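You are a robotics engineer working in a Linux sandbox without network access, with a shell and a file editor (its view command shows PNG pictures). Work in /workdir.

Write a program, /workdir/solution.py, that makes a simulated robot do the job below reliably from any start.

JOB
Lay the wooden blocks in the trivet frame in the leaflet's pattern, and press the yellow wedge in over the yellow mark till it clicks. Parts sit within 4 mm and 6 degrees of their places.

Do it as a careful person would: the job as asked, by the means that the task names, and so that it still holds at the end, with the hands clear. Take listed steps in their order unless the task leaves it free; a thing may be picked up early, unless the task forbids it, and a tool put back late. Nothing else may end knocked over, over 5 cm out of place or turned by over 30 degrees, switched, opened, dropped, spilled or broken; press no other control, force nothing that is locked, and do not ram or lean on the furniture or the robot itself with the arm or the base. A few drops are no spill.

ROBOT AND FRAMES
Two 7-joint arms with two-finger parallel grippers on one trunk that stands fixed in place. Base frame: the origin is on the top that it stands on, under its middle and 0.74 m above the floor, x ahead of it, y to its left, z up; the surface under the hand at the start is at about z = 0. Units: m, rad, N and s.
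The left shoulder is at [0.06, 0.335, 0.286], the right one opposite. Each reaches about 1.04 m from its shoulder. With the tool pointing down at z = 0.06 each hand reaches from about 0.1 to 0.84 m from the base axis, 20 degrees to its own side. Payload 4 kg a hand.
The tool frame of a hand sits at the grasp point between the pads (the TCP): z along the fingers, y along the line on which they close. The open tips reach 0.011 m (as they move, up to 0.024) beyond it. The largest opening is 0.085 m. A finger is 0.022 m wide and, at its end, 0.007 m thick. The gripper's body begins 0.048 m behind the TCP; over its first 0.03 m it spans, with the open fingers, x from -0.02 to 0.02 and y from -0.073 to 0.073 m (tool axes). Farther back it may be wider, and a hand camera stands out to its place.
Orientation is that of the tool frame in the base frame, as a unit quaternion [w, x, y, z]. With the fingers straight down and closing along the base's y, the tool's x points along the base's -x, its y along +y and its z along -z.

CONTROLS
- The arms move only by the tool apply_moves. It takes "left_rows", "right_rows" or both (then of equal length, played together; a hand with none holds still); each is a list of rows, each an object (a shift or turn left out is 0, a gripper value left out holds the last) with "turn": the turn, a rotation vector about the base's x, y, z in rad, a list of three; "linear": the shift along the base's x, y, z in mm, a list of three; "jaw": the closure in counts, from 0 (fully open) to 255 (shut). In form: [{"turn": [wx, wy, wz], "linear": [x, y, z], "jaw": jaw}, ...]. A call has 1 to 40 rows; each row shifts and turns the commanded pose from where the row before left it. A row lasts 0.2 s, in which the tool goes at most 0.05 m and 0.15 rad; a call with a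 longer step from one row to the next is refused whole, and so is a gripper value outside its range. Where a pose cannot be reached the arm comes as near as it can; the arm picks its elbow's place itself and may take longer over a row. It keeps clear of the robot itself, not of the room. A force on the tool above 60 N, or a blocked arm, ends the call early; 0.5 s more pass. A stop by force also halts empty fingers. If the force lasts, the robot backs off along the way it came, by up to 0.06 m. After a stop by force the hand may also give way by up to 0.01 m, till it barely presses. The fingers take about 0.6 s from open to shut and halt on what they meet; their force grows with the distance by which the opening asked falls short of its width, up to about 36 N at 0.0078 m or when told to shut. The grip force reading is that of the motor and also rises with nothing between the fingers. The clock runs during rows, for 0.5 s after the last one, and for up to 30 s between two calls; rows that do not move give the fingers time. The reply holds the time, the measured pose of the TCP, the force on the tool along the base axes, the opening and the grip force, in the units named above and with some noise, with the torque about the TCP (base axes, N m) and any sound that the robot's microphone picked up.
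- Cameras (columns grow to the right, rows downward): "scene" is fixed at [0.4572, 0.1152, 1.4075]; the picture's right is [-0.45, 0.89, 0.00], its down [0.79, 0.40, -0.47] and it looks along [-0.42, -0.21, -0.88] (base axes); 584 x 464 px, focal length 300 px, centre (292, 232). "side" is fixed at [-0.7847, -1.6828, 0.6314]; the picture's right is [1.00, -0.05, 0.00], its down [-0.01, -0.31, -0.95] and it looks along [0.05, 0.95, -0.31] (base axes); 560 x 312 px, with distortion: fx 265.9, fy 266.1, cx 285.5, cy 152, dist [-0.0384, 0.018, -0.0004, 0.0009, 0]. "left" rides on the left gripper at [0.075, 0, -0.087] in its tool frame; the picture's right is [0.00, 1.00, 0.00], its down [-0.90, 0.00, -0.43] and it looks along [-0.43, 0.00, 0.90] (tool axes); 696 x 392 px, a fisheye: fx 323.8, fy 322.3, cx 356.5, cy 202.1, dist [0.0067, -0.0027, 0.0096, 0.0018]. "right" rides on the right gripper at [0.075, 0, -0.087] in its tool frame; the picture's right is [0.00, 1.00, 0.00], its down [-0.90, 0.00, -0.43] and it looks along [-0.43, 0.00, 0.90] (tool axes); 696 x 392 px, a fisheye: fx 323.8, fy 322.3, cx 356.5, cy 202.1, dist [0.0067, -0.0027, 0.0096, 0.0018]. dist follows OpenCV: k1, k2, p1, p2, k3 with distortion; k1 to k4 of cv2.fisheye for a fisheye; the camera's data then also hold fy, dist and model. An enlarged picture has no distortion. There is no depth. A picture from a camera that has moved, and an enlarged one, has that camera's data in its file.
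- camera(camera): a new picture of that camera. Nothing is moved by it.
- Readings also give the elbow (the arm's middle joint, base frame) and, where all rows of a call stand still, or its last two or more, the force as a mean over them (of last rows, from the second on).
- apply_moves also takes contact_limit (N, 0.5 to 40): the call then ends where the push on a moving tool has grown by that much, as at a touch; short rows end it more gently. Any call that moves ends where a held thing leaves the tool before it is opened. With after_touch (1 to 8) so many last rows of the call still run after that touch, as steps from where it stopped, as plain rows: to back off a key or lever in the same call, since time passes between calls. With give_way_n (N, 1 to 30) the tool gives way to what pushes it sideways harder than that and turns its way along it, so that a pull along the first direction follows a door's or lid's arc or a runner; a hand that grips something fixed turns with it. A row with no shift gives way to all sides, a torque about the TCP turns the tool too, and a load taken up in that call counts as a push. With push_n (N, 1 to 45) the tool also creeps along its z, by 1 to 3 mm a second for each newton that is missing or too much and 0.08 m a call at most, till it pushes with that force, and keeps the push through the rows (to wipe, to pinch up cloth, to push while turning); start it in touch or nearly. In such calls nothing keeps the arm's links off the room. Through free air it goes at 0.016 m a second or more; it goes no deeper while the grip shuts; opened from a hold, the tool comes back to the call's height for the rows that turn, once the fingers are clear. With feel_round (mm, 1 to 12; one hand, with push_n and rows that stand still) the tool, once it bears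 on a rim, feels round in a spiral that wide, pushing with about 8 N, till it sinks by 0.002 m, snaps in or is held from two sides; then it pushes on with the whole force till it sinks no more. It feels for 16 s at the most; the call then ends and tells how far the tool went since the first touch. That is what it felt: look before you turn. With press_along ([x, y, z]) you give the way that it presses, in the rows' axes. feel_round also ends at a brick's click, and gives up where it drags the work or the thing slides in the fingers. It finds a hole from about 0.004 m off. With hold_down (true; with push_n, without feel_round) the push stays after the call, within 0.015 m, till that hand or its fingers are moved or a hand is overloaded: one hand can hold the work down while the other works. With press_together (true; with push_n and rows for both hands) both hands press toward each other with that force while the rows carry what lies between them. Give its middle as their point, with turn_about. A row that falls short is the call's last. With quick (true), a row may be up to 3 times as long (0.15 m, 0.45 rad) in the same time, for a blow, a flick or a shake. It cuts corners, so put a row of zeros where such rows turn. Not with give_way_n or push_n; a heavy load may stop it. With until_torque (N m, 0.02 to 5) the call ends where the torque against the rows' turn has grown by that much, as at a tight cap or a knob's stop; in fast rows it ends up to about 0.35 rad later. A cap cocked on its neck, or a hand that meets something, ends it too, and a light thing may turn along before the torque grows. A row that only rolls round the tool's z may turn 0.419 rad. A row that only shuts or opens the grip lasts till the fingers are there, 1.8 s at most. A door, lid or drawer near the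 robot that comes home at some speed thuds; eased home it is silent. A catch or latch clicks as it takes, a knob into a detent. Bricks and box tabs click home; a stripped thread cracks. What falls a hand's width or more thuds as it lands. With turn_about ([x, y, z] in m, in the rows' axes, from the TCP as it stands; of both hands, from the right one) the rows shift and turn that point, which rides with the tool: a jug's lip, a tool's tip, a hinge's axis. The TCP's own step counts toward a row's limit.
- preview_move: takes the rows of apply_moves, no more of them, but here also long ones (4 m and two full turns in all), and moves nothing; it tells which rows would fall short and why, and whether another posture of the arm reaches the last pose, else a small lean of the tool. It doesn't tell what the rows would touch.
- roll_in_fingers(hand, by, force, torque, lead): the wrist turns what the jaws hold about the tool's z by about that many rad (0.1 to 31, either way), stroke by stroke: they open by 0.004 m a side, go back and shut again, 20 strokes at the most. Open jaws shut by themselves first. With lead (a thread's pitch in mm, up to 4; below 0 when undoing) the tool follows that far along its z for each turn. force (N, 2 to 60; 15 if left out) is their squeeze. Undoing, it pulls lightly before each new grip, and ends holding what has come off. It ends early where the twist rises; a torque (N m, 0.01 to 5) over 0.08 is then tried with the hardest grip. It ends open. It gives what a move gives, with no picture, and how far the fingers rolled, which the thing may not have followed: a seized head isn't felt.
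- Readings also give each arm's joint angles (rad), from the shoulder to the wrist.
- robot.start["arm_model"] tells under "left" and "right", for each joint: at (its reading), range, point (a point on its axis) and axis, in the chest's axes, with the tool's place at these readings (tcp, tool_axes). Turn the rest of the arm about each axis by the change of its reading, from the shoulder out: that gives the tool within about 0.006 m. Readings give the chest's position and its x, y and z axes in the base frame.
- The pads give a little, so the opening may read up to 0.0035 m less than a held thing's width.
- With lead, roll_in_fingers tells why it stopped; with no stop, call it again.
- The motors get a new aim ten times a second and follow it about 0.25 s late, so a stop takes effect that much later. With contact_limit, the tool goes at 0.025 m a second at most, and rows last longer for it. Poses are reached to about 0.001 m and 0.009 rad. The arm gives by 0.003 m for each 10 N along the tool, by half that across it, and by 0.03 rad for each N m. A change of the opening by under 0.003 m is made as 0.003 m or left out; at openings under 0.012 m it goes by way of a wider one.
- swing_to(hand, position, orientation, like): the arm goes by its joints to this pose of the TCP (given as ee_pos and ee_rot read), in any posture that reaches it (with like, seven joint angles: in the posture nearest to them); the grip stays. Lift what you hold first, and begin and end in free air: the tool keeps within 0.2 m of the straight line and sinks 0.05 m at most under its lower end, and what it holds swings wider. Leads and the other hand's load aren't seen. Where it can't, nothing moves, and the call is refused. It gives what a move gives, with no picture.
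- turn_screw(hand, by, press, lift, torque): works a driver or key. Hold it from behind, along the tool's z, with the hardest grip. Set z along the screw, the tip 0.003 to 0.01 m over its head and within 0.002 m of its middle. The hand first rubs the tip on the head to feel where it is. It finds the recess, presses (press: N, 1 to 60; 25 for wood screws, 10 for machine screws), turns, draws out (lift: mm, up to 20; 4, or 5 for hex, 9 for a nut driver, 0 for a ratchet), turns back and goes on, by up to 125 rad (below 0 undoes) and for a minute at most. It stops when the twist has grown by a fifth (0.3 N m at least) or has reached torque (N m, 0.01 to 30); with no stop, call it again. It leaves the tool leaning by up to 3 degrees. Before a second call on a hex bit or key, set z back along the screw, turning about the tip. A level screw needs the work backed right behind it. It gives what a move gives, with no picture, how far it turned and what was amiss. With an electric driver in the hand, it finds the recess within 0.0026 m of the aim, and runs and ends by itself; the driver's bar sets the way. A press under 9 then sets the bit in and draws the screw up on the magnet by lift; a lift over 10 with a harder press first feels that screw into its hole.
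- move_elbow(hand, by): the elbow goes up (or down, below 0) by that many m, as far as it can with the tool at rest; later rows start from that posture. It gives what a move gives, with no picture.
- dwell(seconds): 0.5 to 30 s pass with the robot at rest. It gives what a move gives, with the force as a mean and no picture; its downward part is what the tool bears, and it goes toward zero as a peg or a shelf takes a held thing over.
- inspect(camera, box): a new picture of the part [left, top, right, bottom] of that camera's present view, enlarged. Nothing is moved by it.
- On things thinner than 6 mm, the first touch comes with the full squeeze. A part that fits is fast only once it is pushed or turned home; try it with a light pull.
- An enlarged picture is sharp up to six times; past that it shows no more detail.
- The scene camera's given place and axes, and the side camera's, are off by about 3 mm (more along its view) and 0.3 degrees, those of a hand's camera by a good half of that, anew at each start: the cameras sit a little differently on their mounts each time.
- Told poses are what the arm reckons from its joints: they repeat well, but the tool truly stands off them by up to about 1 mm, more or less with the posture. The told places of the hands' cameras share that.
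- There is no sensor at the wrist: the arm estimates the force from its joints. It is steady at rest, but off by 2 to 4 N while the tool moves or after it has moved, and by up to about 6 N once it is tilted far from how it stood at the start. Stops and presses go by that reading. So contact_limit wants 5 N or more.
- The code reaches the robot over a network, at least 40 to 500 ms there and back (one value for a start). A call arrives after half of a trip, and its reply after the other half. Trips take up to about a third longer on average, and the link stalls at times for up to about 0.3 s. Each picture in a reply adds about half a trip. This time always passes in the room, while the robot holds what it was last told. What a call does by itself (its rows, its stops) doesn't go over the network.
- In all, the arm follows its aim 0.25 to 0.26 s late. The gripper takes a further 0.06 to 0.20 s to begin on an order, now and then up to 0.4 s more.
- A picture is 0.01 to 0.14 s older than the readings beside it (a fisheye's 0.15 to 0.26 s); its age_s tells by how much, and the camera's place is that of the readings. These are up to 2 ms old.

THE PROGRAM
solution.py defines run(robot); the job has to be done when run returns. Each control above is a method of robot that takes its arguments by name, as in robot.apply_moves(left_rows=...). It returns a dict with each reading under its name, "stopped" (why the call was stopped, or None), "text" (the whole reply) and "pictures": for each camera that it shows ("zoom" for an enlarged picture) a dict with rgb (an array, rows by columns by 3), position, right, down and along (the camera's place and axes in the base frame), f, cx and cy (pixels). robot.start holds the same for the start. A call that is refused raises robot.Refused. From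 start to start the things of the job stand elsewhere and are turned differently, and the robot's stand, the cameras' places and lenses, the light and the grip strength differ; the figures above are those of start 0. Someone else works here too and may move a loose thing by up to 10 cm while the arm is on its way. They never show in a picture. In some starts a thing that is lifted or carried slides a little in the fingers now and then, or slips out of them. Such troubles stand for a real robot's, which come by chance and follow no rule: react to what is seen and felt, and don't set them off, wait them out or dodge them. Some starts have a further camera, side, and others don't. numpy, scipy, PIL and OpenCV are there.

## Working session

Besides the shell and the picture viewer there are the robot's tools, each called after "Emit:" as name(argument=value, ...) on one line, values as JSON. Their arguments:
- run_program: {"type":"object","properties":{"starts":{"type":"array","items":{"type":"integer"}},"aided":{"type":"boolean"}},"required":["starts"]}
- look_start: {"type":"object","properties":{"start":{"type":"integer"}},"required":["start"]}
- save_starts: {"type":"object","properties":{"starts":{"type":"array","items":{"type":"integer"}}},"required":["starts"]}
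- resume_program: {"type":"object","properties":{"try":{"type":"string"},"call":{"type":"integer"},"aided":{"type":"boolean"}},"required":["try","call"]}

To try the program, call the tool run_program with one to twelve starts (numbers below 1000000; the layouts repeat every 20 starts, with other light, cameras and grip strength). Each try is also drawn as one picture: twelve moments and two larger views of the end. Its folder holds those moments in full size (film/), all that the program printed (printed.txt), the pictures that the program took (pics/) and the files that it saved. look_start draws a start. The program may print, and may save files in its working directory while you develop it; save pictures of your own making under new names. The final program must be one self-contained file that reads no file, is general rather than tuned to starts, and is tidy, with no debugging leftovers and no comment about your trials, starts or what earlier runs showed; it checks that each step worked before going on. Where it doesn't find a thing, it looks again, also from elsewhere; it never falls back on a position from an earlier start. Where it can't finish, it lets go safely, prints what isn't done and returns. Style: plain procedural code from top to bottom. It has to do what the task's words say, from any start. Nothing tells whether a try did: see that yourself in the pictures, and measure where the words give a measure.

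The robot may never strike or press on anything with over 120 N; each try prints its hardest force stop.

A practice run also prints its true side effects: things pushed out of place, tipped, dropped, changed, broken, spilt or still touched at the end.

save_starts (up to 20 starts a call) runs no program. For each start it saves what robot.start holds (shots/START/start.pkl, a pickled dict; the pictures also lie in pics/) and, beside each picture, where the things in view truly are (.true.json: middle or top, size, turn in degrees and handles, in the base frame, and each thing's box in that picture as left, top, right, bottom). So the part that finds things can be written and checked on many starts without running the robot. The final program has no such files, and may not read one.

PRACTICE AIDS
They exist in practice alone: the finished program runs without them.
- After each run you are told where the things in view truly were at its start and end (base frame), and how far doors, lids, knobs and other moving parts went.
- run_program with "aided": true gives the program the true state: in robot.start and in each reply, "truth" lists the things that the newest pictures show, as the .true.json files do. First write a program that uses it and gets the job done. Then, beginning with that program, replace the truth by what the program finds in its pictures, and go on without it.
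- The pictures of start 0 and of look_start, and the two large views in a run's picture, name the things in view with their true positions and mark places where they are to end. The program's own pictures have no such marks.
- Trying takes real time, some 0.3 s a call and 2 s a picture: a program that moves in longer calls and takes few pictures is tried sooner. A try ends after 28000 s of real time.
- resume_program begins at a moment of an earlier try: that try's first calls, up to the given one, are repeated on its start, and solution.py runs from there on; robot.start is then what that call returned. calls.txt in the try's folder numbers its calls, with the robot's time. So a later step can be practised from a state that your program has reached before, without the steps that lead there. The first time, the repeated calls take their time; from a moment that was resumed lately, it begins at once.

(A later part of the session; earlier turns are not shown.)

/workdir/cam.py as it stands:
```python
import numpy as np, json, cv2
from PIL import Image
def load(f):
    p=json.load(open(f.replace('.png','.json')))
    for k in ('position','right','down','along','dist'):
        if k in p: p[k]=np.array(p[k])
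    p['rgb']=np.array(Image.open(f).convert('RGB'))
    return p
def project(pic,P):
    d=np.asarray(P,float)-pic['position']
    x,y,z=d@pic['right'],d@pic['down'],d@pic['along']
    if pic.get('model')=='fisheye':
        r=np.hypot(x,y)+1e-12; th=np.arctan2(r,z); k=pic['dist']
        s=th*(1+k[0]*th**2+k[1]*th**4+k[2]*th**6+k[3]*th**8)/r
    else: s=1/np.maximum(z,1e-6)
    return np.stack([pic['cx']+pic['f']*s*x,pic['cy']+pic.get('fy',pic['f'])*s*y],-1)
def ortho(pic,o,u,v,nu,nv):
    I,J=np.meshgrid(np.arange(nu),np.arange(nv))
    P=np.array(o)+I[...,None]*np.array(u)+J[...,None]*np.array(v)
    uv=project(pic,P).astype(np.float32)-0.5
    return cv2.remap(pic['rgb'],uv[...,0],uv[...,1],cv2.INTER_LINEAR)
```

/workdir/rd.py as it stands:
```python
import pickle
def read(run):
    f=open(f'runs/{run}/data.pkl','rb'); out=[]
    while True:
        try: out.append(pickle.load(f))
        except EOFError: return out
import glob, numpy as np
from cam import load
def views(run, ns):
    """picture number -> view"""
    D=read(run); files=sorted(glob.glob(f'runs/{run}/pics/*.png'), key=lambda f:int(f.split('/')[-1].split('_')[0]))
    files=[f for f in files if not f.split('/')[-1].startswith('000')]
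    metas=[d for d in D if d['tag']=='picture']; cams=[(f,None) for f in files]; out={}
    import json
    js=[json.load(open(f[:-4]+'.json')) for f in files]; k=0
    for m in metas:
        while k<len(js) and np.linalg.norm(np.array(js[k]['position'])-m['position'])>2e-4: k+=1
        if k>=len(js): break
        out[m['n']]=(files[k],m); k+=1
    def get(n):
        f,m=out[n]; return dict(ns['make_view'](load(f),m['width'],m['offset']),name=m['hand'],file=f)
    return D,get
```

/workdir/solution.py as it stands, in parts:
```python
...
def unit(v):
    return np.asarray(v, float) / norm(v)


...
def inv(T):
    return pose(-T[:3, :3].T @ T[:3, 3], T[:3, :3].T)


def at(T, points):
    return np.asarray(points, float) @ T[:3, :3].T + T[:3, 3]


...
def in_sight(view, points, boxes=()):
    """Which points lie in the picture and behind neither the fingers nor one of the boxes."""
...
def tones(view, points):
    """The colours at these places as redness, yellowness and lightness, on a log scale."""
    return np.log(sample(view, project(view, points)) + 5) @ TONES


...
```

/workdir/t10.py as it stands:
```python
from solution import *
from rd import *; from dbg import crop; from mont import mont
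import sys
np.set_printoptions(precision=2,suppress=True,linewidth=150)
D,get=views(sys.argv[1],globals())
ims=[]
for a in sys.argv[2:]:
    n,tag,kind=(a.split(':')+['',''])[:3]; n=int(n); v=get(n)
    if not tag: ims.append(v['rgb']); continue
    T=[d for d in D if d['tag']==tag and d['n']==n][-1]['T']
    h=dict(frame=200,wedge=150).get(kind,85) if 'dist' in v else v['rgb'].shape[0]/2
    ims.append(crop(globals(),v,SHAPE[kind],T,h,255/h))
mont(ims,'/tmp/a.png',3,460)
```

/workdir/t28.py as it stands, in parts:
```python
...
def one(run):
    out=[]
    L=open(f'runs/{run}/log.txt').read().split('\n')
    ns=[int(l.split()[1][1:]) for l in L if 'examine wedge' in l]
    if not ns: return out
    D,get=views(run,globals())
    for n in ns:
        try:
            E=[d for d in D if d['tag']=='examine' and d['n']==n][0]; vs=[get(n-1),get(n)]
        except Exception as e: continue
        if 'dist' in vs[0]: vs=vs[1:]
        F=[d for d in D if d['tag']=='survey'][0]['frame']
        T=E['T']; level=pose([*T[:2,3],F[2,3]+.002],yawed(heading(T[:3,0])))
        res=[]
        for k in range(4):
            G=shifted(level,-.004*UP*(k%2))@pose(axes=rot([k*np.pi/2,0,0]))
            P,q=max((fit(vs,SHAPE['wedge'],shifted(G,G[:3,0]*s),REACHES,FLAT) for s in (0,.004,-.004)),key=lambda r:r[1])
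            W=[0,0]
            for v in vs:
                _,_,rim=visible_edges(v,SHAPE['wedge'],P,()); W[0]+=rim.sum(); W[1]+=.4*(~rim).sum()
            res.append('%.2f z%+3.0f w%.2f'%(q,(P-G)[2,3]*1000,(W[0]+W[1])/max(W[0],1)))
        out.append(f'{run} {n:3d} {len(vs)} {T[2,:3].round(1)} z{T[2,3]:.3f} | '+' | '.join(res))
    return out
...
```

```bash
cd /workdir; sed -i "s/F=\[d for d in D if d\['tag'\]=='survey'\]\[0\]\['frame'\]/F=([d['frame'] for d in D if d['tag']=='survey']+[pose([0,0,.018])])[0]/; s/Pool(4)/Pool(2)/" t28.py; time python t28.py
```

```text
014_start13  91 2 [ 0. -0.  1.] z0.018 | 0.91 z -2 w1.02 | 0.52 z -4 w1.19 | 0.61 z+12 w1.34 | 0.52 z -4 w1.19
014_start9 132 2 [ 0. -1. -0.] z0.019 | 0.41 z +1 w1.02 | 0.66 z +3 w1.19 | 0.28 z +2 w1.43 | 0.71 z +3 w1.19
015_start13   2 2 [-0. -0.  1.] z0.021 | 0.92 z -1 w1.02 | 0.53 z -3 w1.19 | 0.62 z+13 w1.34 | 0.52 z -3 w1.19
016_start22  90 2 [0. 0. 1.] z0.019 | 0.93 z -2 w1.02 | 0.54 z -3 w1.19 | 0.64 z+12 w1.34 | 0.55 z -3 w1.19
016_start25 152 2 [-0.  1.  0.] z0.018 | 0.29 z -0 w1.02 | 0.51 z +0 w1.19 | 0.25 z -1 w1.33 | 0.48 z +0 w1.19
016_start25 161 2 [-0.  1.  0.] z0.018 | 0.35 z -1 w1.02 | 0.57 z -0 w1.19 | 0.28 z -1 w1.33 | 0.54 z -0 w1.19
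016_start35 157 2 [ 0. -1. -0.] z0.017 | 0.41 z -3 w1.02 | 0.70 z +2 w1.19 | 0.35 z +1 w1.33 | 0.73 z +2 w1.19
016_start36 262 2 [-0.  1.  0.] z0.018 | 0.38 z -3 w1.20 | 0.77 z -0 w1.27 | 0.26 z +7 w1.43 | 0.67 z +3 w1.28
016_start36 264 2 [-0.  1. -0.] z0.018 | 0.45 z -1 w1.02 | 0.82 z -0 w1.19 | 0.37 z -0 w1.33 | 0.78 z -0 w1.19
017_start21 233 2 [0.  1.  0.2] z0.016 | 0.41 z -5 w1.20 | 0.62 z -6 w1.36 | 0.29 z +2 w1.53 | 0.60 z -3 w1.36
017_start21 243 2 [-0.  1.  0.] z0.016 | 0.35 z +0 w1.18 | 0.71 z +2 w1.34 | 0.28 z -6 w1.49 | 0.59 z +1 w1.34
017_start24  96 2 [ 0.  1. -0.] z0.018 | 0.46 z -2 w1.01 | 0.83 z -0 w1.18 | 0.36 z -2 w1.34 | 0.79 z -0 w1.18
017_start26 104 2 [-0. -1. -0.] z0.017 | 0.36 z -0 w1.20 | 0.73 z +1 w1.19 | 0.36 z -1 w1.33 | 0.80 z -1 w1.19
017_start27  94 2 [0. 0. 1.] z0.021 | 0.81 z +1 w1.20 | 0.44 z -4 w1.36 | 0.59 z +8 w1.52 | 0.32 z -1 w1.36
017_start28 100 2 [-0.  1.  0.] z0.018 | 0.33 z +1 w1.18 | 0.76 z +2 w1.34 | 0.29 z -4 w1.49 | 0.58 z +3 w1.34
017_start30  97 2 [-0.  1.  0.] z0.018 | 0.57 z+20 w1.19 | 0.81 z -0 w1.34 | 0.31 z -0 w1.49 | 0.61 z +2 w1.34
017_start31  96 2 [-0.   1.  -0.1] z0.021 | 0.37 z -6 w1.20 | 0.62 z +1 w1.36 | 0.27 z+16 w1.52 | 0.61 z -2 w1.36
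017_start31  98 2 [-0.  1. -0.] z0.018 | 0.31 z -1 w1.18 | 0.71 z -1 w1.34 | 0.14 z -1 w1.49 | 0.69 z -1 w1.34
017_start34  98 2 [-0.  0.  1.] z0.023 | 0.79 z +2 w1.20 | 0.39 z -1 w1.36 | 0.56 z +9 w1.53 | 0.28 z -1 w1.36
017_start38  99 2 [-0. -1. -0.] z0.018 | 0.36 z +0 w1.02 | 0.61 z +0 w1.19 | 0.30 z +3 w1.33 | 0.65 z +0 w1.19
017_start39 132 2 [-0.  0.  1.] z0.022 | 0.86 z +2 w1.28 | 0.43 z+10 w1.35 | 0.56 z +5 w1.44 | 0.35 z-10 w1.37
017_start39 143 2 [-0.  0.  1.] z0.022 | 0.86 z +2 w1.20 | 0.42 z -1 w1.36 | 0.46 z -8 w1.52 | 0.31 z +2 w1.36
018_start40 145 2 [-0. -1. -0.] z0.018 | 0.41 z -5 w1.20 | 0.77 z +1 w1.36 | 0.38 z +1 w1.52 | 0.79 z +2 w1.36
018_start40 156 2 [ 0. -0.  1.] z0.012 | 0.81 z -6 w1.02 | 0.25 z -3 w1.30 | 0.76 z +7 w1.33 | 0.56 z -9 w1.21
018_start41 162 2 [0.  1.  0.1] z0.017 | 0.41 z -5 w1.18 | 0.65 z +3 w1.34 | 0.31 z -5 w1.49 | 0.62 z +2 w1.34
018_start49 196 2 [ 0. -1. -0.] z0.017 | 0.48 z -5 w1.01 | 0.72 z +3 w1.18 | 0.35 z -5 w1.34 | 0.77 z +3 w1.18
018_start49 217 2 [ 0. -0.  1.] z0.050 | 0.44 z +2 w1.02 | 0.43 z -3 w1.19 | 0.32 z +2 w1.34 | 0.40 z -1 w1.19
018_start49 228 2 [-0.2  0.3  0.9] z0.065 | 0.44 z -1 w1.18 | 0.45 z +1 w1.34 | 0.47 z +0 w1.49 | 0.44 z -0 w1.34
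018_start77 234 2 [ 0.  1. -0.] z0.017 | 0.33 z -0 w1.01 | 0.61 z +0 w1.18 | 0.26 z +0 w1.34 | 0.58 z +0 w1.18
real	0m9.978s
user	0m17.827s
sys	0m0.391s
```

```bash
cd /workdir; cat > t29.py <<'E'
from solution import *
from rd import *
import glob,sys,os
from multiprocessing import Pool
np.set_printoptions(precision=2,suppress=True,linewidth=190)
def shades(views,T):
    # lightness of three strips on the face that looks toward the camera most
    out=[]
    for view in views:
        to_eye=unit(at(inv(T),view['eye'])*[0,1,1])
        if abs(to_eye[1])>abs(to_eye[2]):
            s=np.sign(to_eye[1]); strips=[(s*.0055,-.0075),(s*.007,0),(s*.007,.0075)]
        else:
            s=np.sign(to_eye[2]); strips=[(-.0054,s*.0095),(0,s*.011),(.0054,s*.0095)]
        P=at(T,[[[x,*p] for x in np.linspace(-.05,.05,21)] for p in strips])
        ok=in_sight(view,P).all(0); L=tones(view,P)[...,2][:,ok]
        if ok.any(): out.append(np.median(L[[0,2]]-L[1],1))
    return np.array(out).ravel()
def one(run):
    out=[]
    L=open(f'runs/{run}/log.txt').read().split('\n')
    ns=[(int(l.split()[1][1:]),l.split()[2]) for l in L if 'examine wedge' in l or ' offer ' in l]
    if not ns: return out
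    n0=ns[0][0]
    ns+=[(int(l.split()[1][1:]),'held') for l in L if ' held ' in l and 'reply' not in l and int(l.split()[1][1:])>n0]
    D,get=views(run,globals())
    for n,tag in sorted(ns):
        try:
            E=[d for d in D if d['tag']==tag and d['n']==n][0]; vs=[get(n-1),get(n)] if tag=='examine' else [get(n)]
        except Exception as e: continue
        out.append(f'{run} {n:3d} {tag:8s} {E["T"][2,:3].round(1)} {shades(vs,E["T"])}')
    return out
if __name__=='__main__':
    runs=[os.path.basename(r) for r in sorted(glob.glob('runs/01[4-8]_*')) if os.path.exists(r+'/log.txt')]
    with Pool(2) as p:
        for o in p.map(one,runs):
            for l in o: print(l)
E
python t29.py | sort -k3,3 -s
```

```text
014_start13  91 examine  [ 0. -0.  1.] [-0.    0.   -0.02  0.02]
014_start9 132 examine  [ 0. -1. -0.] [-0.04  0.01 -0.08  0.07]
015_start13   2 examine  [-0. -0.  1.] [-0.   -0.   -0.02  0.02]
016_start22  90 examine  [0. 0. 1.] [-0.   -0.   -0.01 -0.  ]
016_start25 152 examine  [-0.  1.  0.] [ 0.   -0.01  0.03 -0.01]
016_start25 161 examine  [-0.  1.  0.] [-0.01 -0.02  0.02 -0.02]
016_start35 157 examine  [ 0. -1. -0.] [-0.05  0.01 -0.11  0.05]
016_start36 262 examine  [-0.  1.  0.] [ 0.01 -0.05  0.02 -0.05]
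016_start36 264 examine  [-0.  1. -0.] [-0.   -0.06 -0.01 -0.05]
017_start21 233 examine  [0.  1.  0.2] [-0.03  0.01 -0.03  0.01]
017_start21 243 examine  [-0.  1.  0.] [-0.03  0.01 -0.05  0.02]
017_start24  96 examine  [ 0.  1. -0.] [-0.02 -0.    0.01 -0.01]
017_start26 104 examine  [-0. -1. -0.] [-0.03  0.02 -0.05  0.03]
017_start27  94 examine  [0. 0. 1.] [-0.    0.    0.02 -0.03]
017_start28 100 examine  [-0.  1.  0.] [-0.03  0.03 -0.03  0.04]
017_start30  97 examine  [-0.  1.  0.] [ 0.01  0.   -0.02  0.01]
017_start31  96 examine  [-0.   1.  -0.1] [-0.    0.01  0.02 -0.02]
017_start31  98 examine  [-0.  1. -0.] [ 0.03 -0.04 -0.01 -0.04]
017_start34  98 examine  [-0.  0.  1.] [-0.   -0.    0.02 -0.02]
017_start38  99 examine  [-0. -1. -0.] [-0.02  0.02 -0.01  0.01]
017_start39 132 examine  [-0.  0.  1.] [ 0.   -0.02  0.01 -0.01]
017_start39 143 examine  [-0.  0.  1.] [ 0.   -0.01  0.01 -0.01]
018_start40 145 examine  [-0. -1. -0.] [-0.08  0.06 -0.05  0.09]
018_start40 156 examine  [ 0. -0.  1.] [-0.31 -0.44 -0.28 -0.48]
018_start41 162 examine  [0.  1.  0.1] [-0.03  0.01 -0.07  0.03]
018_start49 196 examine  [ 0. -1. -0.] [ 0.   -0.02 -0.03  0.01]
018_start49 217 examine  [ 0. -0.  1.] [ 0.02 -0.03  0.01 -0.  ]
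018_start49 228 examine  [-0.2  0.3  0.9] [-0.02 -1.32  0.   -1.24]
018_start77 234 examine  [ 0.  1. -0.] [-0.01 -0.02 -0.03 -0.02]
014_start13  92 held     [ 0. -0.  1.] [-0.   -0.02]
014_start9 134 held     [ 0. -0.  1.] [ 0.01 -0.05]
015_start13   3 held     [-0.  0.  1.] [ 0.01 -0.03]
016_start22  91 held     [0. 0. 1.] [-0.04  0.01]
016_start25 163 held     [ 0. -0.  1.] [-0.03 -0.01]
016_start35 159 held     [0. 0. 1.] [-0.02 -0.03]
016_start36 266 held     [0. 0. 1.] [-0.01 -0.01]
017_start21 245 held     [-0. -0.  1.] [-0.05 -0.04]
017_start24  98 held     [-0.1 -0.   1. ] [-0.04  0.01]
017_start26 106 held     [-0.  0.  1.] [-0.01 -0.02]
017_start27  95 held     [-0.  0.  1.] [0.02 0.01]
017_start28 102 held     [-0. -0.  1.] [-0.02 -0.06]
017_start30  99 held     [ 0. -0.  1.] [-0. -0.]
017_start31 100 held     [-0.  0.  1.] [-0.04 -0.  ]
017_start34  99 held     [ 0. -0.  1.] [-0.02 -0.01]
017_start38 101 held     [-0.  0.  1.] [ 0.   -0.02]
017_start39 133 held     [-0. -0.  1.] [-0.   -0.02]
017_start39 134 held     [-0. -0.  1.] [-0.   -0.03]
017_start39 144 held     [-0. -0.  1.] [-0.01 -0.01]
018_start40 157 held     [ 0. -0.  1.] [-0.26 -0.28]
018_start41 164 held     [ 0. -0.  1.] [-0.02  0.  ]
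018_start49 218 held     [ 0. -0.  1.] [-0.01 -0.02]
018_start77 236 held     [0.1 0.  1. ] [-0.02 -0.  ]
014_start9 133 offer    [ 0.  -0.7  0.7] [ 0.02 -0.01]
016_start25 162 offer    [0.  0.7 0.7] [-0.01  0.01]
016_start35 158 offer    [ 0.  -0.7  0.7] [-0.  0.]
016_start36 265 offer    [-0.   0.7  0.7] [-0.01 -0.01]
017_start21 244 offer    [-0.   0.7  0.7] [-0.   -0.02]
017_start24  97 offer    [0.  0.7 0.7] [-0.02  0.  ]
017_start26 105 offer    [ 0.  -0.7  0.7] [-0.  0.]
017_start28 101 offer    [0.  0.7 0.7] [-0.01  0.01]
017_start30  98 offer    [-0.   0.7  0.7] [-0.    0.01]
017_start31  99 offer    [0.  0.7 0.7] [-0.01  0.  ]
017_start38 100 offer    [ 0.  -0.7  0.7] [-0.01  0.  ]
018_start40 146 offer    [-0.  -0.7  0.7] [0.01 0.  ]
018_start41 163 offer    [-0.   0.7  0.7] [-0.01  0.02]
018_start49 197 offer    [-0.  -0.7  0.7] [ 0.01 -0.  ]
018_start77 235 offer    [-0.   0.7  0.7] [0.01 0.  ]
```

```bash
cd /workdir; awk '$1>=1140 && $1<=1400' runs/018_start49/log.txt | cut -c1-150; echo; awk '$1>=850 && $1<=1330' runs/018_start59/log.txt | cut -c1-150; python t10.py 018_start49 157 158 167 168 177 178
```

```text
1141 p148 slid 0.0376 [-2.2 0.2 2.5] 0.747
1141 p148 held 0.791 [-0.754 -0.117 0.061] [0.014 0.912 -0.017]
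1141 p148 frame 0.807 [-0.8 -1.9 0.5] [0.016 -0.127 -0.027]
1141 p148 FORCED drop square cherry 0.015 0 7
1146 p148 reply left stopped in row 8 (left hand): the force on the tool changed by as much as was asked; the c []
1146 p148 down 9.9 False [0.1 -6.7 4.0]
1146 p148 lost left 0
1146 p148 FAILED step
1175 p156 survey 8 5 [0.266 0.031 0.016]
1175 p156 state 10 1174.90
1197 p158 examine square cherry left [0.185 0.055 0.028] [0.000 0.000 1.000] 0.794 [-0.4 -0.3 3.4]
1197 p158 colour [0.845 0.413 -0.930] [10.3 0.5 8.7]
1217 p158 reply left stopped in row 12 (left hand): the force on the tool changed by as much as was asked; the  []
1220 p158 dragged [-0.022 0.012 0.000] 0
1220 p158 FAILED step
1247 p166 survey 8 5 [0.266 0.031 0.016]
1247 p166 state 10 1247.00
1271 p168 examine square cherry left [0.183 0.056 0.029] [0.000 0.000 1.000] 0.818 [-1.7 0.1 -0.5]
1271 p168 colour [0.850 0.408 -0.950] [10.4 0.4 8.7]
1288 p168 reply left stopped in row 12 (left hand): the force on the tool changed by as much as was asked; the  []
1292 p168 dragged [-0.022 0.012 0.000] 0
1292 p168 FAILED step
1318 p176 survey 8 5 [0.266 0.031 0.016]
1318 p176 state 10 1317.70
1342 p176 push True [1.3 -2.3 -0.8] 0
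1346 p177 frame 0.825 [-1.3 -2.0 1.0] [0.112 -0.146 0.114]
1346 p177 slot 0.395 [0.9 0.4 -1.1] [-0.1 -6.0] -1
1353 p177 reply left stopped in row 10 (left hand): the force on the tool changed by as much as was asked; the  []
1353 p177 push False [-0.4 -1.0 0.3] 0
1365 p178 frame 0.632 [-0.4 1.1 0.5] [0.021 -0.078 0.184]
1365 p178 slot 0.543 [0.772 0.306 -0.925] [-1.000 1.000] 0
1365 p178 state 11 1364.80
1365 p178 plan left long maple 0.217 True [0.037 0.013 -0.999]
1371 p180 examine long maple left [0.365 0.159 0.022] [0.000 0.000 1.000] 0.855 [-1.0 0.9 -0.1]
1371 p180 colour [0.134 0.385 0.290] [0.6 6.9 6.4]
1377 p180 grip 0.0595 [0.125 0.179 0.534]
1384 p181 slid -0.000515 [0.161 -0.092 0.669] 1.49
1384 p181 held 0.872 [0.380 -0.090 0.379] [0.1 1.5 -0.1]
1384 p181 frame 0.884 [0.8 -1.9 0.4] [-0.011 0.033 -0.229]
1388 p181 down 9.49 True [-0.071 -0.748 0.130]
1396 p181 push True [-0.022 0.093 0.641] 0
1398 p182 frame 0.91 [0.101 0.461 -0.063] [-0.030 -0.060 0.056]
1398 p182 slot 0.657 [0.193 0.437 0.137] [0.5 1.0] 1
1398 p182 state 12 1398.50
1398 p182 plan left long cherry 0.126 True [0.000 0.000 -1.000]

854 p126 survey 17 6 [0.284 -0.079 0.018]
854 p126 state 9 854.20
888 p128 examine long maple right [0.262 -0.113 0.030] [0.000 0.000 1.000] 0.852 [1.9 1.9 2.1]
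888 p128 colour [0.104 0.324 0.592] [1.5 7.9 6.8]
906 p128 reply right stopped in row 12 (right hand): the force on the tool changed by as much as was asked; the []
910 p128 dragged [-0.013 -0.022 0.000] 0
910 p128 FAILED step
971 p136 noroute left [0.360 0.330 0.440] [0.370 0.500 0.200]
998 p145 survey 17 6 [0.285 -0.079 0.018]
998 p145 state 9 998.00
998 p145 plan right long maple 0.358 True [0.000 -0.000 -1.000]
1034 p147 examine long maple right [0.250 -0.133 0.030] [0.000 -0.000 1.000] 0.843 [1.2 -0.2 1.3]
1034 p147 colour [0.120 0.391 0.523] [1.1 8.1 7.2]
1040 p147 grip 0.06 [-1.1 -1.1 -0.4]
1042 p147 FORCED drop long maple 0.045 0 8
1046 p147 lost right 0
1046 p147 FAILED step
1107 p155 noroute left [0.360 0.330 0.440] [0.370 0.500 0.200]
1134 p164 survey 17 6 [0.284 -0.079 0.018]
1134 p164 state 9 1133.80
1134 p164 plan right long maple 0.366 True [-0.120 -0.018 -0.993]
1170 p166 examine long maple right [0.251 -0.133 0.030] [0.000 -0.000 1.000] 0.885 [2.2 -0.4 -0.6]
1170 p166 colour [0.125 0.395 0.555] [1.2 8.3 7.4]
1176 p166 grip 0.0597 [0.1 -0.3 1.1]
1179 p167 slid -0.00246 [0.765 -0.114 -0.455] 1.49
1179 p167 held 0.927 [0.519 -0.149 -0.142] [0.0 1.5 -0.0]
1179 p167 frame 0.86 [1.3 0.4 0.7] [0.082 0.007 0.005]
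1184 p167 down 8.96 True [0.278 0.074 0.033]
1190 p167 push True [0.302 0.135 0.106] 0
1193 p168 frame 0.887 [0.101 -0.166 0.061] [0.089 -0.040 0.075]
1193 p168 slot 0.656 [0.109 0.350 0.599] [0.509 -0.491] 1
1193 p168 state 10 1193.00
1193 p168 plan left square cherry 0.533 True [-0.000 0.000 -1.000]
1206 p170 examine square cherry left [0.291 0.192 0.021] [-0.000 0.000 1.000] 0.832 [0.406 0.448 -0.257]
1206 p170 colour [0.9 0.4 -1.1] [11.3 0.7 9.2]
1212 p170 grip 0.03 [0.1 -0.0 1.2]
1218 p171 slid -0.0809 [1.9 0.0 -0.5] 1.28
1218 p171 held 0.812 [0.960 0.038 0.219] [-0.001 0.994 -0.016]
1218 p171 frame 0.778 [0.260 -0.246 0.118] [0.057 -0.036 -0.132]
1222 p171 down 8.37 True [-0.6 -1.2 0.5]
1228 p171 push True [0.1 -0.0 1.4] 0
1231 p172 frame 0.79 [-0.455 0.028 0.386] [0.090 0.016 0.029]
1231 p172 slot 0.607 [0.846 0.560 -0.378] [1.000 -1.000] 0
1231 p172 state 11 1230.90
1231 p172 plan left long maple 1.35 True [0.000 -0.000 -1.000]
1245 p174 examine long maple left [0.474 -0.105 0.022] [0.000 0.000 1.000] 0.839 [1.1 -0.5 0.4]
1245 p174 colour [0.188 0.424 0.118] [1.1 7.0 6.0]
1251 p174 grip 0.0597 [0.011 -0.359 0.772]
1253 p174 FORCED drop long maple 0.045 8 16
1258 p174 lost left 0
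1258 p174 FAILED step
1284 p182 survey 8 4 [0.284 -0.079 0.018]
1284 p182 state 11 1284.10
1284 p182 plan left long maple 3.98 False [0.296 0.000 -0.955]
1313 p184 examine long maple left [0.240 -0.028 0.037] [-0.001 0.880 -0.474] 0.778 [0.2 1.6 6.0]
1313 p184 colour [0.144 0.396 0.312] [0.7 7.1 6.6]
1321 p184 grip 0.0597 [0.154 0.239 0.605]
1327 p185 slid 0.227 [-0.1 0.2 3.0] -0.719
1327 p185 held 0.843 [-0.1 0.2 3.0] [-0.035 -0.719 0.031]
```

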